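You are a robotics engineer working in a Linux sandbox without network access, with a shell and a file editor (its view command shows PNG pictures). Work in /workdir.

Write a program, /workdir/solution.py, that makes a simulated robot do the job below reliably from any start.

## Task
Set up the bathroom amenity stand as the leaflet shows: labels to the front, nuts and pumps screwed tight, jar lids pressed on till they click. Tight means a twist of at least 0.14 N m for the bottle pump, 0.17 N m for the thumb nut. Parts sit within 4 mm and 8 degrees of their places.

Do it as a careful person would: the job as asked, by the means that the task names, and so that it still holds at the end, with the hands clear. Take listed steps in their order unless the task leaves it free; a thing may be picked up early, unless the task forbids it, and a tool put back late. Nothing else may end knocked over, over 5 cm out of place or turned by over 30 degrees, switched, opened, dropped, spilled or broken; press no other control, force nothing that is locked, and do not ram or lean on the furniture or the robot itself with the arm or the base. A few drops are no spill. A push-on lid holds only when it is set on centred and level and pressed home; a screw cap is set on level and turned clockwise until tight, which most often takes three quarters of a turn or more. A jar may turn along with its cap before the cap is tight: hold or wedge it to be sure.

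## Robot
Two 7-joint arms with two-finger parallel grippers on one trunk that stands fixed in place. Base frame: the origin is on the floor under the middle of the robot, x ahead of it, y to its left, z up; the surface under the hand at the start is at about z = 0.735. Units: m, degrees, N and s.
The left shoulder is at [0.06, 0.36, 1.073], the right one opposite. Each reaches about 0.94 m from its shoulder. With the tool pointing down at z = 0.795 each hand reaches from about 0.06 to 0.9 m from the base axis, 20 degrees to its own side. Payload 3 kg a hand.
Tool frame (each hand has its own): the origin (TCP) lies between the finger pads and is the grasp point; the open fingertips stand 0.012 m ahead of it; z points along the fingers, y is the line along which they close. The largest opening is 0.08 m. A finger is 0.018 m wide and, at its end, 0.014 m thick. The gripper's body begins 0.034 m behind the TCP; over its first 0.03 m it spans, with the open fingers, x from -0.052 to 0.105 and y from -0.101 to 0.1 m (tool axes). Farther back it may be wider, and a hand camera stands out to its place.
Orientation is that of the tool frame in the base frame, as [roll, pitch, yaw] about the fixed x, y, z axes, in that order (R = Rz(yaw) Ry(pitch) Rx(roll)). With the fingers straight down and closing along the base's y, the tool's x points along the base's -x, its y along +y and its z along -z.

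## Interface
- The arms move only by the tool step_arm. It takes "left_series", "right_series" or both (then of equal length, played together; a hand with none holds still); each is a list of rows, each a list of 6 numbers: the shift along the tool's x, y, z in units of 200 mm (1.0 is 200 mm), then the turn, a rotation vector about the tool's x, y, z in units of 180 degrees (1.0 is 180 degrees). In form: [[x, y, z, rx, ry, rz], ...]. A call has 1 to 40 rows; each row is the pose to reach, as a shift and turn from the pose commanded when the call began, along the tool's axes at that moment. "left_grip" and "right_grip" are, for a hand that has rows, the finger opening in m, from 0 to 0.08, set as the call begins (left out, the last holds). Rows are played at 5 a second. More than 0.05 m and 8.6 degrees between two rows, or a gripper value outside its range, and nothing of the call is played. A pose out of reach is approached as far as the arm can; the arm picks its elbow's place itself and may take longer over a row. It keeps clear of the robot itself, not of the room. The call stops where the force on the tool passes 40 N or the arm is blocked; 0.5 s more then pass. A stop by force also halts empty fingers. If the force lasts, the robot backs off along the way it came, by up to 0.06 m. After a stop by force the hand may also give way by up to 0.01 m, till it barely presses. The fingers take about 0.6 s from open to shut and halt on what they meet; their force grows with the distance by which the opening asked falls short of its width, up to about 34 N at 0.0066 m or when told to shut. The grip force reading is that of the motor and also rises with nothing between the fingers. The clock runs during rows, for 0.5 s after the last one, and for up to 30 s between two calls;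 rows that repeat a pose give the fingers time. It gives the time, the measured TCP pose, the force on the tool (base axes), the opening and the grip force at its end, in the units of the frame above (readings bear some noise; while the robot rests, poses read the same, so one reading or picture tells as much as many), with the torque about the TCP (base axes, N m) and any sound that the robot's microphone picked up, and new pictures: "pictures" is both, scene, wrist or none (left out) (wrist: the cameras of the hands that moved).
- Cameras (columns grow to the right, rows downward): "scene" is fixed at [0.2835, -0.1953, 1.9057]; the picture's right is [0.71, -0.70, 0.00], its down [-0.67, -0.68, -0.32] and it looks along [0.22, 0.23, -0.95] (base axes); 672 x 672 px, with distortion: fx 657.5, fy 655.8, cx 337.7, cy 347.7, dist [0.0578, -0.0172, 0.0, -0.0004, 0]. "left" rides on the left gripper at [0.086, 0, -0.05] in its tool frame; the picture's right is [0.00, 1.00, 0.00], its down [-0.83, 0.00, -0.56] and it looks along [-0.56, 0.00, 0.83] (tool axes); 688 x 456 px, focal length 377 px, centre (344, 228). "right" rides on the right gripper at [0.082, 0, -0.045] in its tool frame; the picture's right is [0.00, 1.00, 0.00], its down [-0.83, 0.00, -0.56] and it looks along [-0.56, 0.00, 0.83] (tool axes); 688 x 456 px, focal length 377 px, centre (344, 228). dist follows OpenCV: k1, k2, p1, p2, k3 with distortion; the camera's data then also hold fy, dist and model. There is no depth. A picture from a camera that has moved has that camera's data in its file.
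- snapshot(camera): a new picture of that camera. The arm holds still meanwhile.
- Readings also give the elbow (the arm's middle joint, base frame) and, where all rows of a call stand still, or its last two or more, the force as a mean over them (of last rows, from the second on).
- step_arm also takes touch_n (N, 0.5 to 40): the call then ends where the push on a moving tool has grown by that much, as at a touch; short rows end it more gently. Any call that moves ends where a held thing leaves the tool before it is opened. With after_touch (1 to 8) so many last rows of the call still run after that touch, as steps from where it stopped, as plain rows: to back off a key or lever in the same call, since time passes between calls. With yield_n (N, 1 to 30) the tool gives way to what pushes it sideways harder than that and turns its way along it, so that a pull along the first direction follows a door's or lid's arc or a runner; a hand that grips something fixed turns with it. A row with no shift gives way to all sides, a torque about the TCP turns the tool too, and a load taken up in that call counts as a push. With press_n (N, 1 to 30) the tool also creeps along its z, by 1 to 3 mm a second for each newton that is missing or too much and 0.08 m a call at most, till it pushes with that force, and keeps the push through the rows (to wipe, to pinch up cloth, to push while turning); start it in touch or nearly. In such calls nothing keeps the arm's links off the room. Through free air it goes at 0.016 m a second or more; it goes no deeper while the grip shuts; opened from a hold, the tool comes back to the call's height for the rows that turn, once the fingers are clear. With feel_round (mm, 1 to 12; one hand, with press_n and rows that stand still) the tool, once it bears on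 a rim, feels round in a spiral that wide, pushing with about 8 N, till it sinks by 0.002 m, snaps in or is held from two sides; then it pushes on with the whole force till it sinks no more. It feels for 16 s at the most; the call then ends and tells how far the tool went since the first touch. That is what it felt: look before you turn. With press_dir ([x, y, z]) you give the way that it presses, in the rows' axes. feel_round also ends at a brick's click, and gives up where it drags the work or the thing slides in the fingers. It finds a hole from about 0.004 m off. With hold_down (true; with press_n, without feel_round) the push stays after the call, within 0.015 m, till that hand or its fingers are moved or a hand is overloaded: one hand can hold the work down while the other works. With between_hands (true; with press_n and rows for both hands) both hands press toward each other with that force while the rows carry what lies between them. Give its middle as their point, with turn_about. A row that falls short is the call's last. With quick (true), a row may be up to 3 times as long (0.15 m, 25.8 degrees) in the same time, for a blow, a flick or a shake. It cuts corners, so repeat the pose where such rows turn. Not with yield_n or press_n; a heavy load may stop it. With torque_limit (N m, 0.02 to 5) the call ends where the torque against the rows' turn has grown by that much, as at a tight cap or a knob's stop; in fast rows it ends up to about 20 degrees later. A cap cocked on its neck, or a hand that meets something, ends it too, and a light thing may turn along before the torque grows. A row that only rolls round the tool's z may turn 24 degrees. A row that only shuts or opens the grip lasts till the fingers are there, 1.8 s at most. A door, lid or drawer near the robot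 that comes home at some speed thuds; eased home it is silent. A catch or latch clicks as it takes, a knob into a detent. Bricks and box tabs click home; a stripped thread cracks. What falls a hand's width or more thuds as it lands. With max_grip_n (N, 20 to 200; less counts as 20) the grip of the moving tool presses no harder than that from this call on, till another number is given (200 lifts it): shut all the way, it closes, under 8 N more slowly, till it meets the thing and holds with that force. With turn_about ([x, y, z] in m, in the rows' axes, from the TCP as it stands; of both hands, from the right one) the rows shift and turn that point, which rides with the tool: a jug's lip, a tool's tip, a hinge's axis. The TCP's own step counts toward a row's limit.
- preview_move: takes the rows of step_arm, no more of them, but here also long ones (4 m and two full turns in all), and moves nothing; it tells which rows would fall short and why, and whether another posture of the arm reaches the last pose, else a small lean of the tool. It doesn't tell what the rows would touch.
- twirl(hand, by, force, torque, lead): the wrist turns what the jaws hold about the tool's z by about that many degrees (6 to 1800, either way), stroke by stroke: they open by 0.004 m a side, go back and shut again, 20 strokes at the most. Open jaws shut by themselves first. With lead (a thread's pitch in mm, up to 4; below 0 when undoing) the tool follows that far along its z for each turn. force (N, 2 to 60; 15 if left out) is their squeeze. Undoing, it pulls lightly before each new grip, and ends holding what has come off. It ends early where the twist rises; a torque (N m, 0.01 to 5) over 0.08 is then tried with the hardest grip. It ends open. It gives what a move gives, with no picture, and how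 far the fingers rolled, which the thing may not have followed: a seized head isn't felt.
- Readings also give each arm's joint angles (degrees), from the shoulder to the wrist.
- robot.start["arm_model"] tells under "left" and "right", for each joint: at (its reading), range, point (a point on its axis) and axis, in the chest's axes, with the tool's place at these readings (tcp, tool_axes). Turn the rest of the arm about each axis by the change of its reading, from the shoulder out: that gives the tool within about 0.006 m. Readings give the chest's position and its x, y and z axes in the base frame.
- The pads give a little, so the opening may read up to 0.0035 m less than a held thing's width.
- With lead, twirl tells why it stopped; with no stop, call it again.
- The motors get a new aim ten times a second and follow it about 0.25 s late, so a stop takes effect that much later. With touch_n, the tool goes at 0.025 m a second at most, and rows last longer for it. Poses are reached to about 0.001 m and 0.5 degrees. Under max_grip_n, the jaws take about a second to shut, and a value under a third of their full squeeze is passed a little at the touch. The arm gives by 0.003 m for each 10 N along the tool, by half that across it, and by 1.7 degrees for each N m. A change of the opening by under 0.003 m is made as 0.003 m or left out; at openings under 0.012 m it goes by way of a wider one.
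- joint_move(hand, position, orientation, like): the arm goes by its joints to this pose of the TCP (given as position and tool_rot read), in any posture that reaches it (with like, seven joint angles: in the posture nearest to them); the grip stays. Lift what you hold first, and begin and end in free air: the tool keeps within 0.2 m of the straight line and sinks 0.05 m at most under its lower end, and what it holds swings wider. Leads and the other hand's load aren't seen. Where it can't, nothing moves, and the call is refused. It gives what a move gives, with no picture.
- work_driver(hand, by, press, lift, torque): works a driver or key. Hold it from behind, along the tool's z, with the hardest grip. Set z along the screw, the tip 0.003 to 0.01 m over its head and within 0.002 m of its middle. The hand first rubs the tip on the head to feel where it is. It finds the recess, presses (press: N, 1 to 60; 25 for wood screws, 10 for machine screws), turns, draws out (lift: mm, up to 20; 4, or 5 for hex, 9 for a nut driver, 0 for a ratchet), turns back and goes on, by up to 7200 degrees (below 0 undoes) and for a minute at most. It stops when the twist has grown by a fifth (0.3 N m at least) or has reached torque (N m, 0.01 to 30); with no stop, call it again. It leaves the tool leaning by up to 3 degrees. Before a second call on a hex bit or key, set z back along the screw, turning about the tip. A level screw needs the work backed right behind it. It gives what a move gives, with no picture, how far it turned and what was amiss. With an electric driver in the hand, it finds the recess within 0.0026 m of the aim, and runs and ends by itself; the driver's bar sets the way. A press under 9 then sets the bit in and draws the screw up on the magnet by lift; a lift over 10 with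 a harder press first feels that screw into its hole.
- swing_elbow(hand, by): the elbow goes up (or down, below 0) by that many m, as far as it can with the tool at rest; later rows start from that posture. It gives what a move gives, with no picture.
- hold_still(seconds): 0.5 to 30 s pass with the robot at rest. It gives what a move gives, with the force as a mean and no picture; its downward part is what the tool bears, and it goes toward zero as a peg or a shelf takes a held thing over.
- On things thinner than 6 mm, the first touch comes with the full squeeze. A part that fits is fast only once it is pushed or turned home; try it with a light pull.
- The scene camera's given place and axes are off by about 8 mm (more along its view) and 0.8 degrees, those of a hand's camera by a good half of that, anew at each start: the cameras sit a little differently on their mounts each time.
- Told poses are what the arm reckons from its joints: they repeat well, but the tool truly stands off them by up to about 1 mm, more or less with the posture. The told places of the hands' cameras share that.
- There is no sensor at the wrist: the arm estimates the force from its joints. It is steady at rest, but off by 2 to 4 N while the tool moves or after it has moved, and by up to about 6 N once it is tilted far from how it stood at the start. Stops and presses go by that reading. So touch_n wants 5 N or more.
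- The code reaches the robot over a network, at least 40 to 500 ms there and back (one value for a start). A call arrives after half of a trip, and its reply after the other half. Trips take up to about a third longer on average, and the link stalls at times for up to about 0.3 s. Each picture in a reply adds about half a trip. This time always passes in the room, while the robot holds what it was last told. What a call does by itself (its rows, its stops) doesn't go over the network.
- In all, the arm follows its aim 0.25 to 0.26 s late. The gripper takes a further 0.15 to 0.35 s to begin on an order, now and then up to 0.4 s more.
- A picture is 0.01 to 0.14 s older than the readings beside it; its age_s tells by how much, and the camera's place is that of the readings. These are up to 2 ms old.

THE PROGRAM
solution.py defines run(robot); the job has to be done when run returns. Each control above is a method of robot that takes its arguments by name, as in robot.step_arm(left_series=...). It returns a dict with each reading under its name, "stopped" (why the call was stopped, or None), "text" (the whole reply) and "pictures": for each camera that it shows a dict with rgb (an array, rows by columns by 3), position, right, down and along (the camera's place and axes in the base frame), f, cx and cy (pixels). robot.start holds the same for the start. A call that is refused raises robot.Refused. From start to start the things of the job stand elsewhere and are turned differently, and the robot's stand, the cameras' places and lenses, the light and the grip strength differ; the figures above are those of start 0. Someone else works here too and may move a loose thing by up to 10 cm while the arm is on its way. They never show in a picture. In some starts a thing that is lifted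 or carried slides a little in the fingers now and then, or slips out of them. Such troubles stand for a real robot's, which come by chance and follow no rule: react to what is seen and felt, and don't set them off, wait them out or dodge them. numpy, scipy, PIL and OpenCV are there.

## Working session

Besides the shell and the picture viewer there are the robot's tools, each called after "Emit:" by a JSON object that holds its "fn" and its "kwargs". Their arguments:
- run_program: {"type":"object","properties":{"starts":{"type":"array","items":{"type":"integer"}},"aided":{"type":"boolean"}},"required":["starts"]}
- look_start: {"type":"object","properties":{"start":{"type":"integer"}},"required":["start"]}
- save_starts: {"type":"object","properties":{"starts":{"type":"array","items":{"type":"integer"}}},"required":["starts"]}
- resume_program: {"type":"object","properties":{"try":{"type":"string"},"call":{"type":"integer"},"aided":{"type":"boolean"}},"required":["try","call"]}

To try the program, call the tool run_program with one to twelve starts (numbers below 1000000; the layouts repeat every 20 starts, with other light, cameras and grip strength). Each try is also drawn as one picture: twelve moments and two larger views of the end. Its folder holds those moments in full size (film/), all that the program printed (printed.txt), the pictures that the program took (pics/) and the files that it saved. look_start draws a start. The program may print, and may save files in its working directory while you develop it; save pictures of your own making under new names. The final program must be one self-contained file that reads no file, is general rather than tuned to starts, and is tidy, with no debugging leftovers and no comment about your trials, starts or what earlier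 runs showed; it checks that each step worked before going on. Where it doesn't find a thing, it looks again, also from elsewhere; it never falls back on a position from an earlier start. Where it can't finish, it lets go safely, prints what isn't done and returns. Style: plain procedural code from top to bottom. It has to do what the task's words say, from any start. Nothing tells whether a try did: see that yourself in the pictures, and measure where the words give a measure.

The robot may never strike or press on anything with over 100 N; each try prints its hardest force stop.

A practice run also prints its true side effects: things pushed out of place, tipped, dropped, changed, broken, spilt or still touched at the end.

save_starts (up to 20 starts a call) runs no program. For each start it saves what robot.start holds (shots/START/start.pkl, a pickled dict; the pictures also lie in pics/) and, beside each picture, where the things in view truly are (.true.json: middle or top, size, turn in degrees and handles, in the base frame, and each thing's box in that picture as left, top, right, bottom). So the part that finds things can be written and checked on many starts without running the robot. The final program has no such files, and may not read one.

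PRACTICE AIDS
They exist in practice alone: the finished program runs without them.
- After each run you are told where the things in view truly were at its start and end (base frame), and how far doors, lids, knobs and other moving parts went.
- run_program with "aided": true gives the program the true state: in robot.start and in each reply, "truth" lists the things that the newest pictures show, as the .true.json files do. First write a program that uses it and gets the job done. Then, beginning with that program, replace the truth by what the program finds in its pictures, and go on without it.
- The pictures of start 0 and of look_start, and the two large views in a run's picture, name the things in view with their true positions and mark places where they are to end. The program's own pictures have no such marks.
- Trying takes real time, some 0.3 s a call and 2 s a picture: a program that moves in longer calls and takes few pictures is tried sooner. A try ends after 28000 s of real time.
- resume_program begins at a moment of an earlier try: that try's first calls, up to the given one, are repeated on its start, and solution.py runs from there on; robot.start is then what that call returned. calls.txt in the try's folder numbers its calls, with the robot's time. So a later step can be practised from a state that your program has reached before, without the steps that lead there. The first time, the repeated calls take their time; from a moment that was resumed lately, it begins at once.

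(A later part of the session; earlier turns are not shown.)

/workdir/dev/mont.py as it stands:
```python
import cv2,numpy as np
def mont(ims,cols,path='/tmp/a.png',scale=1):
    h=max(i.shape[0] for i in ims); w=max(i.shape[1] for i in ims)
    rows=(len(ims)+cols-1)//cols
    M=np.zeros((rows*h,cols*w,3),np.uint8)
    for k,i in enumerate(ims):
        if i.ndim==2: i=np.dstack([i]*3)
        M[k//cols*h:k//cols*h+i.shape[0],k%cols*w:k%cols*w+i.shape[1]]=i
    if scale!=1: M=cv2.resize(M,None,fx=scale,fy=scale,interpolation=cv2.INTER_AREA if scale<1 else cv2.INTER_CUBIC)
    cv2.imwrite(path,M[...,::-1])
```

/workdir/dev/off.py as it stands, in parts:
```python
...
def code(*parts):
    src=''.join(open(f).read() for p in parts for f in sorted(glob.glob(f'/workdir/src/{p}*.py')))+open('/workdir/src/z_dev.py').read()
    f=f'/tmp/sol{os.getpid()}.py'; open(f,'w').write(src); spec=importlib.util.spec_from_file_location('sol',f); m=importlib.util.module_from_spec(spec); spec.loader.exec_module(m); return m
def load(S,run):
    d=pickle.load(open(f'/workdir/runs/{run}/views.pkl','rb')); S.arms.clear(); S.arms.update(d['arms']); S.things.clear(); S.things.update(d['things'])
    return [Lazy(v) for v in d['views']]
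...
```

Emit:
{"fn": "run_program", "kwargs": {"starts": [146,147,148,153,157,150,155,159,145,151]}}

```text
start 146: the program ran to its end; ended at 2159 s after 931 calls; force stops 0; side effects: none; picture: runs/014_start146/film.png
truly, at the start (base frame, m): tooth mug middle [0.77, -0.569, 0.779], turned 176.0 degrees; tooth mug middle [0.747, -0.39, 0.783], turned 47.0 degrees; cotton bud jar middle [0.672, -0.375, 0.77], turned -90.0 degrees; cotton pad jar middle [0.672, -0.453, 0.77], turned -90.0 degrees; soap dish middle [0.58, 0.123, 0.756], turned 99.0 degrees; small sign middle [0.67, -0.525, 0.781], turned 0.0 degrees; shampoo bottle middle [0.71, 0.235, 0.795], turned 66.0 degrees; shower gel bottle middle [0.706, 0.361, 0.757], turned 0.0 degrees; body lotion bottle middle [0.648, 0.145, 0.795], turned 0.0 degrees; locking bar middle [0.79, -0.12, 0.76], turned -90.0 degrees; soap bar middle [0.593, -0.528, 0.757], turned -43.0 degrees; bottle pump middle [0.775, 0.265, 0.807], turned -90.0 degrees; bottle pump middle [0.775, 0.203, 0.807], turned -90.0 degrees; bottle pump middle [0.775, 0.141, 0.807], turned -90.0 degrees; thumb nut middle [0.58, 0.28, 0.752], turned -90.0 degrees; thumb nut middle [0.58, 0.225, 0.752], turned -90.0 degrees
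truly, at the end (base frame, m): tooth mug middle [0.591, -0.041, 0.791], turned -140.0 degrees; tooth mug middle [0.592, 0.029, 0.791], turned 70.0 degrees; cotton bud jar middle [0.591, -0.108, 0.778], turned -73.0 degrees; cotton pad jar middle [0.592, -0.17, 0.778], turned -129.0 degrees; soap dish middle [0.592, -0.251, 0.764], turned -90.0 degrees; small sign middle [0.682, -0.257, 0.789], turned -90.0 degrees; shampoo bottle middle [0.681, -0.012, 0.803], turned -88.0 degrees; shower gel bottle middle [0.681, -0.077, 0.803], turned -88.0 degrees; body lotion bottle middle [0.681, -0.142, 0.803], turned -88.0 degrees; locking bar middle [0.681, -0.076, 0.837], turned -90.0 degrees; soap bar middle [0.59, -0.252, 0.773], turned 87.0 degrees; bottle pump middle [0.676, -0.012, 0.824], turned -93.0 degrees; bottle pump middle [0.676, -0.077, 0.824], turned -92.0 degrees; bottle pump middle [0.676, -0.142, 0.824], turned -88.0 degrees; thumb nut middle [0.681, 0.038, 0.849], turned 47.0 degrees; thumb nut middle [0.681, -0.192, 0.849], turned -49.0 degrees
The stand is set up.

start 147: the program ran to its end; ended at 1986 s after 841 calls; force stops 0; side effects: none; picture: runs/014_start147/film.png
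truly, at the start (base frame, m): tooth mug middle [0.76, -0.377, 0.778], turned -13.0 degrees; tooth mug middle [0.807, -0.267, 0.783], turned -136.0 degrees; cotton bud jar middle [0.672, -0.175, 0.77], turned -90.0 degrees; cotton pad jar middle [0.672, -0.253, 0.77], turned -90.0 degrees; soap dish middle [0.503, 0.148, 0.753], turned -94.0 degrees; small sign middle [0.67, -0.325, 0.781], turned 0.0 degrees; shampoo bottle middle [0.672, 0.573, 0.757], turned 93.0 degrees; shower gel bottle middle [0.672, 0.424, 0.795], turned 96.0 degrees; body lotion bottle middle [0.616, 0.348, 0.795], turned -63.0 degrees; locking bar middle [0.79, 0.08, 0.76], turned -90.0 degrees; soap bar middle [0.543, -0.355, 0.756], turned -118.0 degrees; bottle pump middle [0.775, 0.465, 0.807], turned -90.0 degrees; bottle pump middle [0.775, 0.403, 0.807], turned -90.0 degrees; bottle pump middle [0.775, 0.341, 0.807], turned -90.0 degrees; thumb nut middle [0.58, 0.48, 0.752], turned -90.0 degrees; thumb nut middle [0.581, 0.409, 0.752], turned 73.0 degrees
truly, at the end (base frame, m): tooth mug middle [0.594, 0.158, 0.791], turned 32.0 degrees; tooth mug middle [0.593, 0.228, 0.791], turned -46.0 degrees; cotton bud jar middle [0.593, 0.091, 0.778], turned -129.0 degrees; cotton pad jar middle [0.592, 0.029, 0.778], turned 164.0 degrees; soap dish middle [0.593, -0.053, 0.764], turned 91.0 degrees; small sign middle [0.683, -0.058, 0.789], turned 90.0 degrees; shampoo bottle middle [0.683, 0.186, 0.803], turned -88.0 degrees; shower gel bottle middle [0.683, 0.121, 0.803], turned -88.0 degrees; body lotion bottle middle [0.683, 0.056, 0.803], turned -88.0 degrees; locking bar middle [0.684, 0.121, 0.837], turned -90.0 degrees; soap bar middle [0.593, -0.052, 0.773], turned 91.0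 degrees; bottle pump middle [0.678, 0.187, 0.824], turned -91.0 degrees; bottle pump middle [0.678, 0.122, 0.824], turned -93.0 degrees; bottle pump middle [0.678, 0.056, 0.824], turned -88.0 degrees; thumb nut middle [0.683, 0.236, 0.849], turned -173.0 degrees; thumb nut middle [0.683, 0.006, 0.849], turned 26.0 degrees
The stand is set up.

start 148: the program ran to its end; ended at 2985 s after 1424 calls; force stops 4, the hardest at 47 N; side effects: none; picture: runs/014_start148/film.png
truly, at the start (base frame, m): tooth mug middle [0.768, -0.382, 0.783], turned -90.0 degrees; tooth mug middle [0.761, -0.547, 0.783], turned 110.0 degrees; cotton bud jar middle [0.664, -0.368, 0.77], turned 106.0 degrees; cotton pad jar middle [0.68, -0.472, 0.77], turned 130.0 degrees; soap dish middle [0.48, 0.075, 0.752], turned -62.0 degrees; small sign middle [0.67, -0.525, 0.781], turned 0.0 degrees; shampoo bottle middle [0.651, 0.261, 0.795], turned -176.0 degrees; shower gel bottle middle [0.682, 0.196, 0.795], turned -90.0 degrees; body lotion bottle middle [0.768, 0.361, 0.757], turned -180.0 degrees; locking bar middle [0.79, -0.12, 0.76], turned -90.0 degrees; soap bar middle [0.496, -0.54, 0.754], turned -166.0 degrees; bottle pump middle [0.775, 0.265, 0.807], turned -90.0 degrees; bottle pump middle [0.775, 0.203, 0.807], turned -90.0 degrees; bottle pump middle [0.775, 0.141, 0.807], turned -90.0 degrees; thumb nut middle [0.58, 0.28, 0.752], turned -90.0 degrees; thumb nut middle [0.592, 0.211, 0.752], turned 59.0 degrees
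truly, at the end (base frame, m): tooth mug middle [0.591, 0.028, 0.791], turned 135.0 degrees; tooth mug middle [0.592, -0.042, 0.791], turned 97.0 degrees; cotton bud jar middle [0.591, -0.108, 0.778], turned 110.0 degrees; cotton pad jar middle [0.591, -0.171, 0.778], turned -126.0 degrees; soap dish middle [0.59, -0.253, 0.764], turned -90.0 degrees; small sign middle [0.681, -0.26, 0.789], turned 90.0 degrees; shampoo bottle middle [0.681, -0.014, 0.803], turned -88.0 degrees; shower gel bottle middle [0.681, -0.079, 0.803], turned -88.0 degrees; body lotion bottle middle [0.476, -0.161, 0.761], turned 36.0 degrees; locking bar middle [0.682, -0.078, 0.837], turned -90.0 degrees; soap bar middle [0.59, -0.251, 0.773], turned -92.0 degrees; bottle pump middle [0.676, -0.014, 0.824], turned -89.0 degrees; bottle pump middle [0.676, -0.078, 0.824], turned -92.0 degrees; bottle pump middle [0.678, -0.136, 0.824], turned -176.0 degrees; thumb nut middle [0.681, 0.036, 0.849], turned -151.0 degrees; thumb nut middle [0.681, -0.194, 0.849], turned 16.0 degrees
gave up body lotion bottle the body lotion bottle can't be brought into its place (it isn't to be seen)
kind"], thing["pose"]), name)
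                               ~~~~~~~~~^^^^^^^^^^^^^^^^^^^^^^^^^^^^^^
  File "solution.py", line 909, in middle_of
    return moved(place, shape_data(kind)["middle"][None])[..., 0, :]
           ~~~~~^^^^^^^^^^^^^^^^^^^^^^^^^^^^^^^^^^^^^^^^^
  File "solution.py", line 51, in moved
    return points @ np.swapaxes(place[..., :3, :3], -1, -2) + place[..., None, :3, 3]
                                ~~~~~^^^^^^^^^^^^^
TypeError: 'NoneType' object is not subscriptable

start 153: the program ran to its end; ended at 2123 s after 830 calls; force stops 0; side effects: none; picture: runs/014_start153/film.png
truly, at the start (base frame, m): tooth mug middle [0.864, -0.275, 0.783], turned -80.0 degrees; tooth mug middle [0.855, -0.383, 0.783], turned 38.0 degrees; cotton bud jar middle [0.722, -0.225, 0.77], turned -90.0 degrees; cotton pad jar middle [0.722, -0.303, 0.77], turned -90.0 degrees; soap dish middle [0.561, 0.285, 0.755], turned -44.0 degrees; small sign middle [0.72, -0.375, 0.781], turned 0.0 degrees; shampoo bottle middle [0.687, 0.525, 0.757], turned -152.0 degrees; shower gel bottle middle [0.719, 0.349, 0.795], turned -173.0 degrees; body lotion bottle middle [0.732, 0.272, 0.795], turned -90.0 degrees; locking bar middle [0.84, 0.03, 0.76], turned -90.0 degrees; soap bar middle [0.637, -0.417, 0.754], turned -37.0 degrees; bottle pump middle [0.825, 0.415, 0.807], turned -90.0 degrees; bottle pump middle [0.825, 0.353, 0.807], turned -90.0 degrees; bottle pump middle [0.825, 0.291, 0.807], turned -90.0 degrees; thumb nut middle [0.63, 0.43, 0.752], turned -90.0 degrees; thumb nut middle [0.63, 0.375, 0.752], turned -90.0 degrees
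truly, at the end (base frame, m): tooth mug middle [0.642, 0.178, 0.791], turned -109.0 degrees; tooth mug middle [0.642, 0.107, 0.791], turned 14.0 degrees; cotton bud jar middle [0.641, 0.041, 0.778], turned -139.0 degrees; cotton pad jar middle [0.642, -0.021, 0.778], turned -147.0 degrees; soap dish middle [0.641, -0.103, 0.764], turned -90.0 degrees; small sign middle [0.731, -0.108, 0.789], turned 90.0 degrees; shampoo bottle middle [0.731, 0.136, 0.803], turned -88.0 degrees; shower gel bottle middle [0.731, 0.071, 0.803], turned -88.0 degrees; body lotion bottle middle [0.731, 0.006, 0.803], turned -88.0 degrees; locking bar middle [0.732, 0.07, 0.837], turned -90.0 degrees; soap bar middle [0.641, -0.103, 0.773], turned -90.0 degrees; bottle pump middle [0.726, 0.136, 0.824], turned -90.0 degrees; bottle pump middle [0.726, 0.071, 0.824], turned -89.0 degrees; bottle pump middle [0.726, 0.006, 0.824], turned -90.0 degrees; thumb nut middle [0.731, 0.186, 0.849], turned -122.0 degrees; thumb nut middle [0.731, -0.044, 0.849], turned -117.0 degrees
The stand is set up.

start 157: the program ran to its end; ended at 2074 s after 842 calls; force stops 0; side effects: none; picture: runs/014_start157/film.png
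truly, at the start (base frame, m): tooth mug middle [0.762, -0.416, 0.783], turned 59.0 degrees; tooth mug middle [0.708, -0.595, 0.783], turned -92.0 degrees; cotton bud jar middle [0.622, -0.425, 0.77], turned -90.0 degrees; cotton pad jar middle [0.622, -0.503, 0.77], turned -90.0 degrees; soap dish middle [0.449, 0.07, 0.753], turned -91.0 degrees; small sign middle [0.62, -0.575, 0.781], turned 0.0 degrees; shampoo bottle middle [0.618, 0.325, 0.757], turned -165.0 degrees; shower gel bottle middle [0.657, 0.196, 0.795], turned 21.0 degrees; body lotion bottle middle [0.632, 0.072, 0.795], turned -90.0 degrees; locking bar middle [0.74, -0.17, 0.76], turned -90.0 degrees; soap bar middle [0.473, -0.591, 0.757], turned -113.0 degrees; bottle pump middle [0.725, 0.215, 0.807], turned -90.0 degrees; bottle pump middle [0.725, 0.153, 0.807], turned -90.0 degrees; bottle pump middle [0.725, 0.091, 0.807], turned -90.0 degrees; thumb nut middle [0.53, 0.23, 0.752], turned -90.0 degrees; thumb nut middle [0.53, 0.175, 0.752], turned -90.0 degrees
truly, at the end (base frame, m): tooth mug middle [0.542, -0.021, 0.791], turned -68.0 degrees; tooth mug middle [0.542, -0.091, 0.791], turned -70.0 degrees; cotton bud jar middle [0.543, -0.157, 0.778], turned -32.0 degrees; cotton pad jar middle [0.542, -0.219, 0.778], turned -170.0 degrees; soap dish middle [0.543, -0.302, 0.764], turned -90.0 degrees; small sign middle [0.633, -0.307, 0.789], turned 90.0 degrees; shampoo bottle middle [0.632, -0.062, 0.803], turned -88.0 degrees; shower gel bottle middle [0.632, -0.127, 0.803], turned -88.0 degrees; body lotion bottle middle [0.632, -0.192, 0.803], turned -88.0 degrees; locking bar middle [0.633, -0.127, 0.837], turned -90.0 degrees; soap bar middle [0.543, -0.302, 0.773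], turned -90.0 degrees; bottle pump middle [0.627, -0.062, 0.824], turned -92.0 degrees; bottle pump middle [0.627, -0.128, 0.824], turned -89.0 degrees; bottle pump middle [0.627, -0.192, 0.824], turned -90.0 degrees; thumb nut middle [0.632, -0.012, 0.849], turned -137.0 degrees; thumb nut middle [0.632, -0.242, 0.849], turned -118.0 degrees
The stand is set up.

start 150: the program ran to its end; ended at 1977 s after 863 calls; force stops 0; side effects: none; picture: runs/014_start150/film.png
truly, at the start (base frame, m): tooth mug middle [0.739, -0.257, 0.783], turned -175.0 degrees; tooth mug middle [0.841, -0.458, 0.762], turned -90.0 degrees; cotton bud jar middle [0.622, -0.275, 0.77], turned -90.0 degrees; cotton pad jar middle [0.622, -0.353, 0.77], turned -90.0 degrees; soap dish middle [0.53, 0.245, 0.756], turned -90.0 degrees; small sign middle [0.62, -0.425, 0.781], turned 0.0 degrees; shampoo bottle middle [0.632, 0.459, 0.757], turned 132.0 degrees; shower gel bottle middle [0.661, 0.3, 0.795], turned -120.0 degrees; body lotion bottle middle [0.632, 0.222, 0.795], turned -90.0 degrees; locking bar middle [0.74, -0.02, 0.76], turned -90.0 degrees; soap bar middle [0.514, -0.472, 0.753], turned 164.0 degrees; bottle pump middle [0.725, 0.365, 0.807], turned -90.0 degrees; bottle pump middle [0.725, 0.303, 0.807], turned -90.0 degrees; bottle pump middle [0.725, 0.241, 0.807], turned -90.0 degrees; thumb nut middle [0.53, 0.38, 0.752], turned -90.0 degrees; thumb nut middle [0.546, 0.333, 0.752], turned -157.0 degrees
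truly, at the end (base frame, m): tooth mug middle [0.54, 0.127, 0.791], turned -103.0 degrees; tooth mug middle [0.54, 0.058, 0.791], turned -33.0 degrees; cotton bud jar middle [0.54, -0.008, 0.778], turned -43.0 degrees; cotton pad jar middle [0.541, -0.07, 0.778], turned 161.0 degrees; soap dish middle [0.541, -0.152, 0.764], turned -90.0 degrees; small sign middle [0.63, -0.159, 0.789], turned 91.0 degrees; shampoo bottle middle [0.63, 0.087, 0.803], turned -88.0 degrees; shower gel bottle middle [0.63, 0.022, 0.803], turned -88.0 degrees; body lotion bottle middle [0.63, -0.043, 0.803], turned -88.0 degrees; locking bar middle [0.63, 0.022, 0.837], turned -90.0 degrees; soap bar middle [0.538, -0.153, 0.773], turned 91.0 degrees; bottle pump middle [0.625, 0.087, 0.824], turned -88.0 degrees; bottle pump middle [0.625, 0.022, 0.824], turned -90.0 degrees; bottle pump middle [0.625, -0.043, 0.824], turned -88.0 degrees; thumb nut middle [0.63, 0.137, 0.849], turned -130.0 degrees; thumb nut middle [0.63, -0.093, 0.849], turned 148.0 degrees
The stand is set up.

start 155: the program ran to its end; ended at 2008 s after 800 calls; force stops 0; side effects: none; picture: runs/014_start155/film.png
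truly, at the start (base frame, m): tooth mug middle [0.862, -0.345, 0.783], turned 69.0 degrees; tooth mug middle [0.802, -0.512, 0.783], turned -123.0 degrees; cotton bud jar middle [0.722, -0.375, 0.77], turned -90.0 degrees; cotton pad jar middle [0.722, -0.453, 0.77], turned -90.0 degrees; soap dish middle [0.546, 0.051, 0.753], turned 82.0 degrees; small sign middle [0.72, -0.525, 0.781], turned 0.0 degrees; shampoo bottle middle [0.697, 0.306, 0.795], turned 23.0 degrees; shower gel bottle middle [0.732, 0.196, 0.795], turned -90.0 degrees; body lotion bottle middle [0.679, 0.133, 0.795], turned 113.0 degrees; locking bar middle [0.84, -0.12, 0.76], turned -90.0 degrees; soap bar middle [0.475, -0.566, 0.748], turned -35.0 degrees; bottle pump middle [0.825, 0.265, 0.807], turned -90.0 degrees; bottle pump middle [0.825, 0.203, 0.807], turned -90.0 degrees; bottle pump middle [0.825, 0.141, 0.807], turned -90.0 degrees; thumb nut middle [0.63, 0.28, 0.752], turned -90.0 degrees; thumb nut middle [0.63, 0.225, 0.752], turned -90.0 degrees
truly, at the end (base frame, m): tooth mug middle [0.644, 0.029, 0.791], turned 32.0 degrees; tooth mug middle [0.643, -0.041, 0.791], turned 99.0 degrees; cotton bud jar middle [0.643, -0.107, 0.778], turned -130.0 degrees; cotton pad jar middle [0.643, -0.17, 0.778], turned -146.0 degrees; soap dish middle [0.644, -0.251, 0.764], turned 90.0 degrees; small sign middle [0.733, -0.258, 0.789], turned 90.0 degrees; shampoo bottle middle [0.733, -0.013, 0.803], turned -88.0 degrees; shower gel bottle middle [0.733, -0.078, 0.803], turned -88.0 degrees; body lotion bottle middle [0.733, -0.143, 0.803], turned -88.0 degrees; locking bar middle [0.734, -0.077, 0.837], turned -90.0 degrees; soap bar middle [0.643, -0.251, 0.773], turned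 -91.0 degrees; bottle pump middle [0.728, -0.013, 0.824], turned -90.0 degrees; bottle pump middle [0.728, -0.078, 0.824], turned -89.0 degrees; bottle pump middle [0.728, -0.143, 0.824], turned -92.0 degrees; thumb nut middle [0.734, 0.037, 0.849], turned -140.0 degrees; thumb nut middle [0.733, -0.193, 0.849], turned 137.0 degrees
The stand is set up.

start 159: the program ran to its end; ended at 3832 s after 1814 calls; force stops 1, the hardest at 43 N; side effects: none; picture: runs/014_start159/film.png
truly, at the start (base frame, m): tooth mug middle [0.812, -0.241, 0.783], turned 1.0 degrees; tooth mug middle [0.803, -0.349, 0.783], turned -54.0 degrees; cotton bud jar middle [0.672, -0.275, 0.77], turned -90.0 degrees; cotton pad jar middle [0.672, -0.353, 0.77], turned -90.0 degrees; soap dish middle [0.498, 0.233, 0.753], turned 65.0 degrees; small sign middle [0.67, -0.425, 0.781], turned 0.0 degrees; shampoo bottle middle [0.655, 0.437, 0.791], turned 140.0 degrees; shower gel bottle middle [0.641, 0.329, 0.795], turned 161.0 degrees; body lotion bottle middle [0.618, 0.226, 0.795], turned 6.0 degrees; locking bar middle [0.79, -0.02, 0.76], turned -90.0 degrees; soap bar middle [0.578, -0.429, 0.757], turned 27.0 degrees; bottle pump middle [0.775, 0.365, 0.807], turned -90.0 degrees; bottle pump middle [0.775, 0.303, 0.807], turned -90.0 degrees; bottle pump middle [0.775, 0.241, 0.807], turned -90.0 degrees; thumb nut middle [0.58, 0.38, 0.752], turned -90.0 degrees; thumb nut middle [0.58, 0.325, 0.752], turned -90.0 degrees
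truly, at the end (base frame, m): tooth mug middle [0.591, 0.129, 0.791], turned 64.0 degrees; tooth mug middle [0.591, 0.059, 0.791], turned -28.0 degrees; cotton bud jar middle [0.591, -0.007, 0.778], turned -115.0 degrees; cotton pad jar middle [0.591, -0.07, 0.778], turned -96.0 degrees; soap dish middle [0.592, -0.152, 0.764], turned 90.0 degrees; small sign middle [0.681, -0.158, 0.789], turned -89.0 degrees; shampoo bottle middle [0.68, 0.087, 0.803], turned -88.0 degrees; shower gel bottle middle [0.68, 0.022, 0.803], turned -88.0 degrees; body lotion bottle middle [0.681, -0.043, 0.803], turned -88.0 degrees; locking bar middle [0.447, -0.022, 0.739], turned -89.0 degrees; soap bar middle [0.593, -0.152, 0.773], turned -90.0 degrees; bottle pump middle [0.675, 0.087, 0.824], turned -90.0 degrees; bottle pump middle [0.675, 0.022, 0.824], turned -91.0 degrees; bottle pump middle [0.676, -0.043, 0.824], turned -90.0 degrees; thumb nut middle [0.68, 0.137, 0.849], turned -97.0 degrees; thumb nut middle [0.493, 0.0, 0.743], turned 84.0 degrees
gave up locking bar the locking bar can't be brought into its place (it isn't to be seen)
gave up right thumb nut the right thumb nut can't be brought into its place (the fingers met something)
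kind"], thing["pose"]), name)
                               ~~~~~~~~~^^^^^^^^^^^^^^^^^^^^^^^^^^^^^^
  File "solution.py", line 909, in middle_of
    return moved(place, shape_data(kind)["middle"][None])[..., 0, :]
           ~~~~~^^^^^^^^^^^^^^^^^^^^^^^^^^^^^^^^^^^^^^^^^
  File "solution.py", line 51, in moved
    return points @ np.swapaxes(place[..., :3, :3], -1, -2) + place[..., None, :3, 3]
                                ~~~~~^^^^^^^^^^^^^
TypeError: 'NoneType' object is not subscriptable

start 145: the program ran to its end; ended at 2241 s after 924 calls; force stops 0; side effects: none; picture: runs/014_start145/film.png
truly, at the start (base frame, m): tooth mug middle [0.736, -0.356, 0.783], turned -104.0 degrees; tooth mug middle [0.843, -0.438, 0.762], turned -73.0 degrees; cotton bud jar middle [0.622, -0.325, 0.77], turned -90.0 degrees; cotton pad jar middle [0.622, -0.403, 0.77], turned -90.0 degrees; soap dish middle [0.53, 0.195, 0.756], turned -90.0 degrees; small sign middle [0.62, -0.475, 0.781], turned 0.0 degrees; shampoo bottle middle [0.61, 0.44, 0.757], turned 0.0 degrees; shower gel bottle middle [0.613, 0.305, 0.795], turned 99.0 degrees; body lotion bottle middle [0.616, 0.238, 0.795], turned 9.0 degrees; locking bar middle [0.74, -0.07, 0.76], turned -90.0 degrees; soap bar middle [0.47, -0.491, 0.757], turned -118.0 degrees; bottle pump middle [0.725, 0.315, 0.807], turned -90.0 degrees; bottle pump middle [0.725, 0.253, 0.807], turned -90.0 degrees; bottle pump middle [0.725, 0.191, 0.807], turned -90.0 degrees; thumb nut middle [0.544, 0.327, 0.752], turned 8.0 degrees; thumb nut middle [0.53, 0.275, 0.752], turned -90.0 degrees
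truly, at the end (base frame, m): tooth mug middle [0.541, 0.078, 0.791], turned -118.0 degrees; tooth mug middle [0.54, 0.008, 0.791], turned -72.0 degrees; cotton bud jar middle [0.541, -0.058, 0.778], turned 112.0 degrees; cotton pad jar middle [0.542, -0.12, 0.778], turned 162.0 degrees; soap dish middle [0.542, -0.202, 0.764], turned -90.0 degrees; small sign middle [0.631, -0.209, 0.789], turned 91.0 degrees; shampoo bottle middle [0.631, 0.037, 0.803], turned -88.0 degrees; shower gel bottle middle [0.631, -0.028, 0.803], turned -88.0 degrees; body lotion bottle middle [0.631, -0.093, 0.803], turned -88.0 degrees; locking bar middle [0.631, -0.028, 0.837], turned -90.0 degrees; soap bar middle [0.543, -0.202, 0.773], turned -87.0 degrees; bottle pump middle [0.626, 0.037, 0.824], turned -89.0 degrees; bottle pump middle [0.626, -0.028, 0.824], turned -92.0 degrees; bottle pump middle [0.626, -0.093, 0.824], turned -92.0 degrees; thumb nut middle [0.631, 0.087, 0.849], turned -24.0 degrees; thumb nut middle [0.631, -0.143, 0.849], turned -112.0 degrees
The stand is set up.

start 151: the program ran to its end; ended at 1871 s after 808 calls; force stops 0; side effects: none; picture: runs/014_start151/film.png
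truly, at the start (base frame, m): tooth mug middle [0.707, -0.437, 0.783], turned -6.0 degrees; tooth mug middle [0.687, -0.672, 0.762], turned 162.0 degrees; cotton bud jar middle [0.622, -0.425, 0.77], turned -90.0 degrees; cotton pad jar middle [0.622, -0.503, 0.77], turned -90.0 degrees; soap dish middle [0.434, 0.082, 0.752], turned -163.0 degrees; small sign middle [0.62, -0.575, 0.781], turned 0.0 degrees; shampoo bottle middle [0.622, 0.25, 0.795], turned 25.0 degrees; shower gel bottle middle [0.657, 0.147, 0.795], turned -19.0 degrees; body lotion bottle middle [0.602, 0.061, 0.795], turned 148.0 degrees; locking bar middle [0.74, -0.17, 0.76], turned -90.0 degrees; soap bar middle [0.495, -0.616, 0.754], turned -77.0 degrees; bottle pump middle [0.725, 0.215, 0.807], turned -90.0 degrees; bottle pump middle [0.725, 0.153, 0.807], turned -90.0 degrees; bottle pump middle [0.725, 0.091, 0.807], turned -90.0 degrees; thumb nut middle [0.53, 0.23, 0.752], turned -90.0 degrees; thumb nut middle [0.53, 0.175, 0.752], turned -90.0 degrees
truly, at the end (base frame, m): tooth mug middle [0.542, -0.021, 0.791], turned -138.0 degrees; tooth mug middle [0.541, -0.091, 0.791], turned -138.0 degrees; cotton bud jar middle [0.541, -0.157, 0.778], turned -137.0 degrees; cotton pad jar middle [0.542, -0.22, 0.778], turned -68.0 degrees; soap dish middle [0.541, -0.301, 0.764], turned 90.0 degrees; small sign middle [0.631, -0.308, 0.789], turned 91.0 degrees; shampoo bottle middle [0.631, -0.063, 0.803], turned -88.0 degrees; shower gel bottle middle [0.631, -0.128, 0.803], turned -88.0 degrees; body lotion bottle middle [0.631, -0.193, 0.803], turned -88.0 degrees; locking bar middle [0.632, -0.128, 0.837], turned -90.0 degrees; soap bar middle [0.542, -0.302, 0.773],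 turned -90.0 degrees; bottle pump middle [0.626, -0.063, 0.824], turned -89.0 degrees; bottle pump middle [0.626, -0.128, 0.824], turned -89.0 degrees; bottle pump middle [0.626, -0.193, 0.824], turned -91.0 degrees; thumb nut middle [0.631, -0.013, 0.849], turned -117.0 degrees; thumb nut middle [0.631, -0.243, 0.849], turned 91.0 degrees
The stand is set up.
```

```bash
cd /workdir/runs; for r in 014_*; do echo "== $r $(tail -1 $r/log.txt)"; grep -E "^(TROUBLE|lost|GAVE|felt)" $r/log.txt | cut -c1-130 | uniq -c | head -30; done
```

```text
== 014_start145 real 2640.447 cpu 193.142
      1 TROUBLE shampoo bottle it can't be lifted
      1 lost shampoo bottle
      1 TROUBLE pink jar's lid the fingers didn't find it
      1 TROUBLE pink jar's lid the right hand didn't arrive: stopped in row 7 (right hand): the held thing left the tool; the commanded po
      1 lost pink jar's lid
== 014_start146 real 2424.252 cpu 146.29
      1 TROUBLE sign it can't be lifted
      1 lost sign
      1 TROUBLE soap dish it can't be lifted
      1 lost soap dish
      1 TROUBLE soap the right hand didn't arrive: stopped in row 6 (right hand): the held thing left the tool; the commanded pose is now 
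      1 lost soap
== 014_start147 real 2331.222 cpu 157.371
      1 felt pink jar 0.06 [-1.01 -0.12  0.06]
      1 felt soap dish 11.996 [ 1.02  1.27 12.  ]
      1 felt soap dish 1.549 [-0.88  0.01  1.55]
== 014_start148 real 3220.317 cpu 266.762
      5 TROUBLE body lotion bottle the fingers didn't find it
      1 TROUBLE body lotion bottle it doesn't go into its seat
      1 TROUBLE in recover it doesn't go into its seat
      1 TROUBLE in recover it has slid too far
      9 TROUBLE body lotion bottle it isn't to be seen
      1 GAVE UP body lotion bottle the body lotion bottle can't be brought into its place (it isn't to be seen)
      1 TROUBLE right thumb nut the left hand didn't arrive: stopped in row 3 (left hand): the force on the tool passed its limit at 47 N 
      1 felt sign -1.617 [-0.55 -2.82 -1.62]
      1 TROUBLE pink jar it has been moved
      1 felt soap dish 0.241 [-0.93 -1.64  0.24]
== 014_start150 real 2227.558 cpu 179.364
      1 TROUBLE shampoo bottle the fingers met something
== 014_start151 real 2264.341 cpu 152.566
      1 TROUBLE soap dish it has been moved
== 014_start153 real 2388.568 cpu 190.054
== 014_start155 real 2274.379 cpu 139.482
      1 TROUBLE locking bar the right hand didn't arrive: stopped in row 4 (right hand): the held thing left the tool; the commanded pose 
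      1 lost locking bar
      1 TROUBLE left thumb nut the left hand didn't arrive: stopped in row 10 (left hand): the held thing left the tool; the commanded pos
      1 lost left thumb nut
== 014_start157 real 2425.705 cpu 143.2
      1 TROUBLE blue jar's lid the fingers met something
== 014_start159 real 3706.303 cpu 389.446
      1 TROUBLE locking bar the right hand didn't arrive: stopped in row 12 (right hand): the held thing left the tool; the commanded pose
      1 lost locking bar
     15 TROUBLE locking bar it isn't to be seen
      1 GAVE UP locking bar the locking bar can't be brought into its place (it isn't to be seen)
      1 TROUBLE right thumb nut the left hand didn't arrive: stopped in row 8 (left hand): the held thing left the tool; the commanded pos
      1 lost right thumb nut
      9 TROUBLE right thumb nut the fingers met something
      1 TROUBLE right thumb nut it doesn't go into its seat
      2 TROUBLE in recover there is no room to set it down
      4 TROUBLE right thumb nut the fingers met something
      1 GAVE UP right thumb nut the right thumb nut can't be brought into its place (the fingers met something)
      1 felt shower gel pump 0.375 [ 2.15 -0.97  0.37]
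      1 TROUBLE sign it can't be lifted
      1 lost sign
      1 TROUBLE soap it can't be lifted
      1 lost soap
```

```bash
cd /workdir/runs; grep -nE "^(TROUBLE|lost|GAVE|felt|plan|located|before|in hand|lowered|=====|stock|way up|label)" 014_start148/log.txt | awk '/===== body lotion bottle/{f=1} /===== locking bar/{f=0} f' | sed 's/  */ /g' | cut -c1-200 | head -70
```

```text
212:===== body lotion bottle 340.4
219:label body lotion bottle [ 0. 0. -2.59 -2.17]
222:label body lotion bottle [ 0. 0. -3.86 -2.84]
225:label body lotion bottle [ 0. 0. -5.15 -4.1 ]
229:label body lotion bottle [ 0. 0. -6.44 -5.22]
230:located body lotion bottle 0.825 False 5 [131.62 509.37 22.04 69.28 -69.28 69.28] views [42, 43, 44, 45, 46]
232:plan body lotion bottle left relay 12.253 grip [15.62 0. 61.25 0. 95.48 0. ] askew [13.48 -0. 9.88] 44.0 72.078 62.0 to [-182.43 -58.93 21.99 -46.73 -80.93 -46.72]
235:before grasp body lotion bottle 0.947 0.665 [-0.01 0.22 -0.26] [ 0.69 -0.18 0.22] view 47
246:lowered body lotion bottle 5.963
252:label body lotion bottle [ 0. 0. -2.39 -1.11]
256:label body lotion bottle [ 0. 0. -3.67 -2.34]
259:label body lotion bottle [ 0. 0. -4.78 -2.34]
263:label body lotion bottle [ 0. -1.26 -5.99 -2.34]
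264:located body lotion bottle 0.778 True 5 [-184.65 -63.97 22.02 -47.88 -80.46 -47.89] views [49, 50, 51, 52, 53]
266:plan body lotion bottle right final 6.873 grip [ 0. 0. 95. 52.63 -0. 172.13] askew [-0. -0. 0.] 21.4 39.4 39.4 to [ 45. -23. 16.9 0. 0. 0. ]
274:before grasp body lotion bottle 0.665 1.0 [-0.05 -0.03 -0.61] [0.32 0.35 0.03] view 54
279:TROUBLE body lotion bottle the fingers didn't find it
287:label body lotion bottle [ 0. -1.27 -2.49 0. ]
290:label body lotion bottle [ 0. -1.27 -3.79 -1.19]
291:located body lotion bottle 0.853 True 3 [-184.48 -64.03 22.14 -47.88 -80.46 -47.89] views [55, 56, 57]
293:plan body lotion bottle right relay 8.272 grip [ 0. 0. 95. 84.5 -0. 158.93] askew [-0. 0. 0.] 21.4 39.4 39.4 to [-170. 340.16 0. 0. 0. -60. ]
296:before grasp body lotion bottle 0.701 1.0 [-0.05 -0.04 0.04] [0.1 0.75 0.18] view 58
301:TROUBLE body lotion bottle the fingers didn't find it
308:label body lotion bottle [ 0. -1.24 -2.59 -0.76]
309:located body lotion bottle 0.757 True 2 [-184.9 -63.94 22.27 -48.04 -80.39 -48.04] views [59, 60]
311:plan body lotion bottle right final 8.784 grip [ 0. 0. 95. 52.63 -0. 172.13] askew [-0. -0. 0.] 21.4 39.4 39.4 to [ 45. -23. 16.9 0. 0. 0. ]
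314:before grasp body lotion bottle 0.71 1.0 [ 0.01 -0.06 -0.71] [ 0.16 0.14 -0.01] view 61
319:TROUBLE body lotion bottle the fingers didn't find it
327:label body lotion bottle [ 0. -1.27 -2.49 0. ]
330:label body lotion bottle [ 0. -1.27 -3.79 -1.16]
331:located body lotion bottle 0.854 True 3 [-184.61 -64.1 22.15 -47.93 -80.44 -47.93] views [62, 63, 64]
333:plan body lotion bottle right final 10.806 grip [ 0. 0. 95. 52.63 -0. 172.13] askew [-0. -0. 0.] 21.4 39.4 39.4 to [ 45. -23. 16.9 0. 0. 0. ]
336:before grasp body lotion bottle 0.732 1.0 [-0.03 -0.02 -0.61] [ 0.09 0.63 -0.07] view 65
341:TROUBLE body lotion bottle the fingers didn't find it
349:label body lotion bottle [ 0. -1.26 -2.49 0. ]
353:label body lotion bottle [ 0. -1.26 -3.79 -1.14]
354:located body lotion bottle 0.856 True 3 [-184.41 -63.94 22.13 -47.85 -80.47 -47.86] views [66, 67, 68]
356:plan body lotion bottle right relay 10.743 grip [ 0. 0. 95. 100.65 -0. 149.23] askew [-0. 0. 0.] 21.4 39.4 39.4 to [-170. 340.16 0. 0. 0. -30. ]
359:before grasp body lotion bottle 0.667 0.821 [ 0.03 -0. 0.05] [-0.21 0.37 0.27] view 69
364:TROUBLE body lotion bottle the fingers didn't find it
371:label body lotion bottle [ 0. -1.25 -2.59 -0.79]
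372:located body lotion bottle 0.747 True 2 [-184.94 -63.82 22.13 -48.01 -80.41 -48. ] views [70, 71]
374:plan body lotion bottle right final 11.943 grip [ 7.89 -0. 76.18 40.49 -0. 175.39] askew [ 0. -0. 0.] 44.0 62.0 49.0 to [ 45. -23. 16.9 0. 0. 0. ]
377:before grasp body lotion bottle 0.783 0.729 [ 0. -0.02 -0.01] [ 0.47 -0.2 0.06] view 72
385:in hand body lotion bottle 0.815 0.815 [-0.27 -0.57 0.16 0.11 -0.16 -0.17] view 73
389:lowered body lotion bottle 23.078
393:in hand body lotion bottle 0.869 0.869 [-0.03 -0.04 -0.07 -0.16 -0.35 -0.32] view 74
397:lowered body lotion bottle 23.113
401:in hand body lotion bottle 0.9 0.9 [-0.39 -0.24 -0.03 -0.11 -0.82 -0.09] view 75
405:lowered body lotion bottle 22.614
409:in hand body lotion bottle 0.884 0.884 [-0.23 0.23 -0.2 -0.03 -0.91 0.4 ] view 76
413:lowered body lotion bottle 22.699
417:in hand body lotion bottle 0.865 0.865 [ 0.16 0.07 -0.21 -0.08 -0.84 0.02] view 77
421:lowered body lotion bottle 23.189
423:TROUBLE body lotion bottle it doesn't go into its seat
429:in hand body lotion bottle 0.846 0.846 [-0.2 0.07 -0.04 -0.11 -1.54 0.15] view 78
431:lowered body lotion bottle 21.669
435:in hand body lotion bottle 0.451 0.919 [-0.36 -0.06 -1.27 -0.13 -4.08 -0.25] view 79
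438:in hand body lotion bottle 0.861 0.861 [ 0.33 -0.37 -0.49 0.04 0.17 0.05] view 80
441:lowered body lotion bottle 21.955
445:in hand body lotion bottle 0.48 0.873 [ 0.28 0.14 -1.16 -0.68 -5.49 0.66] view 81
448:in hand body lotion bottle 0.896 0.896 [ 0.13 0.4 -0.15 -0.02 -0.14 -0.11] view 82
451:lowered body lotion bottle 20.039
453:TROUBLE in recover it doesn't go into its seat
458:in hand body lotion bottle 0.428 0.954 [-0.47 -0.45 -3.44 0.33 -4.34 -0.78] view 83
461:in hand body lotion bottle 0.944 0.944 [-0.27 0.67 -0.1 -0.05 0.19 0.51] view 84
463:lowered body lotion bottle 20.656
467:in hand body lotion bottle 0.845 0.845 [-0.3 -0.11 -0.42 0.13 -1.29 0.23] view 85
470:lowered body lotion bottle 14.806
474:in hand body lotion bottle 0.682 0.969 [-0.76 0.01 -9.25 -0.01 -1.72 -0.32] view 86
```

```bash
cd /workdir/runs; grep -nE "^(TROUBLE|lost|GAVE|felt|plan|located|before|in hand|lowered|=====|stock|way up|label)" 014_start159/log.txt | awk '/===== locking bar/{f=1} /===== left thumb/{f=0} f' | sed 's/  */ /g' | cut -c1-200 | head -24; n=$(grep -n "lost locking bar" 014_start159/log.txt | cut -d: -f1); sed -n "$((n-6)),$((n+2))p" 014_start159/log.txt | sed 's/  */ /g' | cut -c1-260
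```

```text
 c71 r t193.8 n17 wNone {'touch_n': 9} [154.5 -20.2 34.8] [-0.01 0.1 -0.99] W 55.9 F [-3.6, -1.2, 0.9] q [20, 73, 6, 46, 0, 59, -69] model 59 70 
 c72 r t195.5 n1 w0 {'max_grip_n': 200} [154.5 -20.2 34.9] [-0.01 0.1 -0.99] W 37.7 F [-3.0, -2.0, 0.9] q [20, 73, 6, 46, 0, 59, -68] model 59 69 
 c73 r t198.9 n14 wNone {'touch_n': 14} [154.3 -19.8 95. ] [-0.01 0.1 -0.99] W 37.7 F [-0.4, -1.0, 0.2] q [20, 66, 6, 51, 0, 62, -68] model 62 69 
 c74 r t202.2 n12 wNone [-170.6 -24.9 173.6] [ 0.01 0.11 -0.99] W 0.0 F [1.2, 0.4, 1.1] q [25, 8, 13, 137, 6, 31, -58] model 31 58 stopped in row 12 (right hand): the held thing left the tool; the commanded pose is now the measured one ['heard: thud']
TROUBLE locking bar the right hand didn't arrive: stopped in row 12 (right hand): the held thing left the tool; the commanded pose is now the measured one
 c75 r t203.3 n3 wNone [-170.4 -24.8 173.5] [ 0.01 0.11 -0.99] W 0.0 F [1.0, 0.6, 0.8] q [24, 8, 13, 137, 6, 31, -58] model 31 58 
lost locking bar
 c76 r t206.8 n14 wNone {'touch_n': 20} [-170.8 -25. 233.5] [ 0.01 0.11 -0.99] W 0.0 F [-3.1, 0.3, 0.4] q [24, 1, 13, 136, 7, 40, -58] model 40 57 
 e r [ 24. 1. 13. 136. 7. 40. -58.] -> [ 24. 1. 13. 136. 7. 40. -58.] want [ 37. 1. 0. 136. 6. 40. -57.] 
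```

```bash
cd /workdir/runs; grep -nE "^(TROUBLE|lost|GAVE|felt|plan|located|before|in hand|lowered|=====|way up|label)" 014_start159/log.txt | awk '/===== right thumb/{f=1} /===== shampoo pump/{f=0} f' | sed 's/  */ /g' | cut -c1-200 | head -50
```

```text
1167:===== right thumb nut 2086.0
1172:located right thumb nut 1.021 True 2 [-56.42 344.98 8.78 0. 0. -81.3 ] views [328, 329]
1174:plan right thumb nut left final 0.075 grip [ 0. 0. 14.5 0. 0. 0. ] askew [0. 0. 0.] 23 41 41 to [ 45. -73. 112.4 -0. -0. -120. ]
1177:before grasp right thumb nut 0.866 1.0 [ 0.1 0.03 -0. ] [0.25 0.27 0. ] view 330
1183:TROUBLE right thumb nut the left hand didn't arrive: stopped in row 8 (left hand): the held thing left the tool; the commanded pose is now the measured one
1185:lost right thumb nut
1192:way up right thumb nut [np.float64(0.92), np.float64(0.81)] [0.92 0.53]
1193:located right thumb nut 0.922 True 2 [-102.46 228.76 20.78 -63.28 72.92 63.28] views [331, 332]
1198:way up right thumb nut [np.float64(0.91), np.float64(0.94)] [0.91 0.94]
1201:way up right thumb nut [np.float64(0.94), np.float64(0.95)] [0.93 0.63]
1202:located right thumb nut 0.944 True 3 [-102.51 228.39 20.97 -64.34 72.31 64.34] views [333, 334, 335]
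1204:plan right thumb nut left relay 9.331 grip [ -9. 0. 12.53 -0. -90.53 -0. ] askew [-3.54 0. 19.71] 23 46.382 41 to [-178.15 -2.89 11.86 0. 90. 0. ]
1207:before grasp right thumb nut 0.89 1.0 [ 0.03 -0. -0.23] [-1.05 -0.16 -0.05] view 336
1216:lowered right thumb nut 9.106
1222:way up right thumb nut [np.float64(0.62), np.float64(0.55)] [1.07 0.55]
1223:located right thumb nut 0.658 True 2 [-178.09 -11.17 20.72 0.49 95.13 -0.45] views [338, 339]
1225:plan right thumb nut left relay 9.405 grip [ -2.49 0. 13.68 0. -56. 0. ] askew [0. 0. 0.] 23 41 41 to [-203.34 39.98 4.46 25.07 14.47 -117.94]
1228:before grasp right thumb nut 0.53 1.0 [-0. -0.11 0.2 ] [-0.19 0.01 -0.03] view 340
1231:TROUBLE right thumb nut the fingers met something
1238:way up right thumb nut [np.float64(0.71), np.float64(0.55)] [1.03 0.49]
1239:located right thumb nut 0.716 True 2 [-177.62 -11.79 19.56 0.01 90. -0.01] views [341, 342]
1241:plan right thumb nut right relay 10.459 grip [ -5.56 0. 14.25 -100.65 0. 149.23] askew [ 0. -0. 0.] 23 41 41 to [-172.18 38.37 3.39 4.71 17.59 -29.75]
1248:before grasp right thumb nut 0.866 1.0 [-0. 0.15 0.1 ] [-0.37 1.14 0.14] view 343
1251:TROUBLE right thumb nut the fingers met something
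1258:way up right thumb nut [np.float64(0.75), np.float64(0.71)] [0.75 0.4 ]
1259:located right thumb nut 0.751 True 2 [-178.04 -10.41 19.65 -0.63 90. 0.63] views [344, 345]
1261:plan right thumb nut left relay 11.959 grip [ -5.56 0. 14.25 -100.65 0. 149.23] askew [ 0. -0. 0.] 23 41 41 to [-172.18 35.85 3.39 -4.71 17.59 29.75]
1268:before grasp right thumb nut 0.817 1.0 [0. 0.13 0.11] [ 0.13 -1.79 0.17] view 346
1271:TROUBLE right thumb nut the fingers met something
1279:way up right thumb nut [np.float64(0.63), np.float64(0.56)] [0.63 0.27]
1283:way up right thumb nut [np.float64(0.64), np.float64(0.53)] [1.09 0.2 ]
1284:located right thumb nut 0.642 True 3 [-178.09 -11.5 19.72 0.84 90. -0.84] views [347, 348, 349]
1286:plan right thumb nut right relay 13.596 grip [ -2.49 0. 13.68 0. -56. 0. ] askew [0. 0. 0.] 23 41 41 to [-170. 33.8 4.46 -18.82 18.82 88.56]
1293:before grasp right thumb nut 0.911 1.0 [-0. -0.09 0.56] [-0.26 1. -0.03] view 350
1296:TROUBLE right thumb nut the fingers met something
1303:way up right thumb nut [np.float64(0.7), np.float64(0.7)] [0.6 0.67]
1307:way up right thumb nut [np.float64(0.76), np.float64(0.69)] [0.6 0.34]
1308:located right thumb nut 0.756 True 3 [-178.16 -10.65 19.59 0.41 90. -0.41] views [351, 352, 353]
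1310:plan right thumb nut left relay 16.37 grip [ -4.8 1.29 15.36 -7.33 -55.67 -13.78] askew [-0. -0. -0.] 23 41 41 to [-205. 40.43 4.46 18.82 18.82 -88.56]
1316:before grasp right thumb nut 0.862 1.0 [ 0. -0.09 0.8 ] [-0.13 -0.83 -0.02] view 354
1319:TROUBLE right thumb nut the fingers met something
1328:way up right thumb nut [np.float64(0.68), np.float64(0.59)] [0.86 0.39]
1329:located right thumb nut 0.69 True 2 [-177.99 -11.87 19.32 -1.49 87.53 1.55] views [355, 356]
1331:plan right thumb nut right relay 17.023 grip [ -2.12 0. 14.12 0. -45. 0. ] askew [0. 0. 0.] 23 41 41 to [-170. 35.42 4.38 -9.42 9.42 89.64]
1337:before grasp right thumb nut 0.587 1.0 [-0. 0.12 -0.34] [-0.05 0.96 0.11] view 357
1340:TROUBLE right thumb nut the fingers met something
1347:way up right thumb nut [np.float64(0.73), np.float64(0.71)] [0.47 0.69]
1348:located right thumb nut 0.72 True 2 [-161.57 -9.95 19.39 126.29 2.17 -126.28] views [358, 359]
1350:plan right thumb nut left relay 18.016 grip [ -4.1 1.1 16.24 -5.89 -44.74 -14.22] askew [0. 0. 0.] 23 33 41 to [-170. 38.81 3.37 9.42 9.42 -89.64]
1357:before grasp right thumb nut 0.549 1.0 [-0. 0.1 0.24] [ 0.23 -1.53 -0.09] view 360
```

```bash
cd /workdir/runs; grep -nE "^(TROUBLE|lost|GAVE|plan|located|stock)" 014_start159/log.txt | awk '/lost locking bar/{f=1} f' | sed 's/  */ /g' | cut -c1-160 | head -8; cd ../dev; cat > /tmp/n.py <<'EOF'
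import sys; sys.path.insert(0,'/workdir/dev')
from off import *
S=code(*'abcdef'); S.log=lambda *a:None
V=load(S,'014_start159'); ids=[int(x) for x in sys.argv[1:]]
cv2.imwrite('/tmp/a.png',np.hstack([cv2.resize(V[i]['raw'][...,::-1],None,fx=.6,fy=.6) for i in ids]))
EOF
python /tmp/n.py 26 27 28
```

```text
120:lost locking bar
133:located locking bar 0.335 False 3 None views [26, 27, 28]
186:stock locking bar 0.343 [-80.25 181.34 8.96 -0. -0. 29.85]
187:TROUBLE locking bar it isn't to be seen
240:stock locking bar 0.308 [-93.77 182.51 27.39 0. 0. 35.02]
241:TROUBLE locking bar it isn't to be seen
295:stock locking bar 0.33 [-94.12 182.66 27.4 0. 0. 35.14]
296:TROUBLE locking bar it isn't to be seen
```

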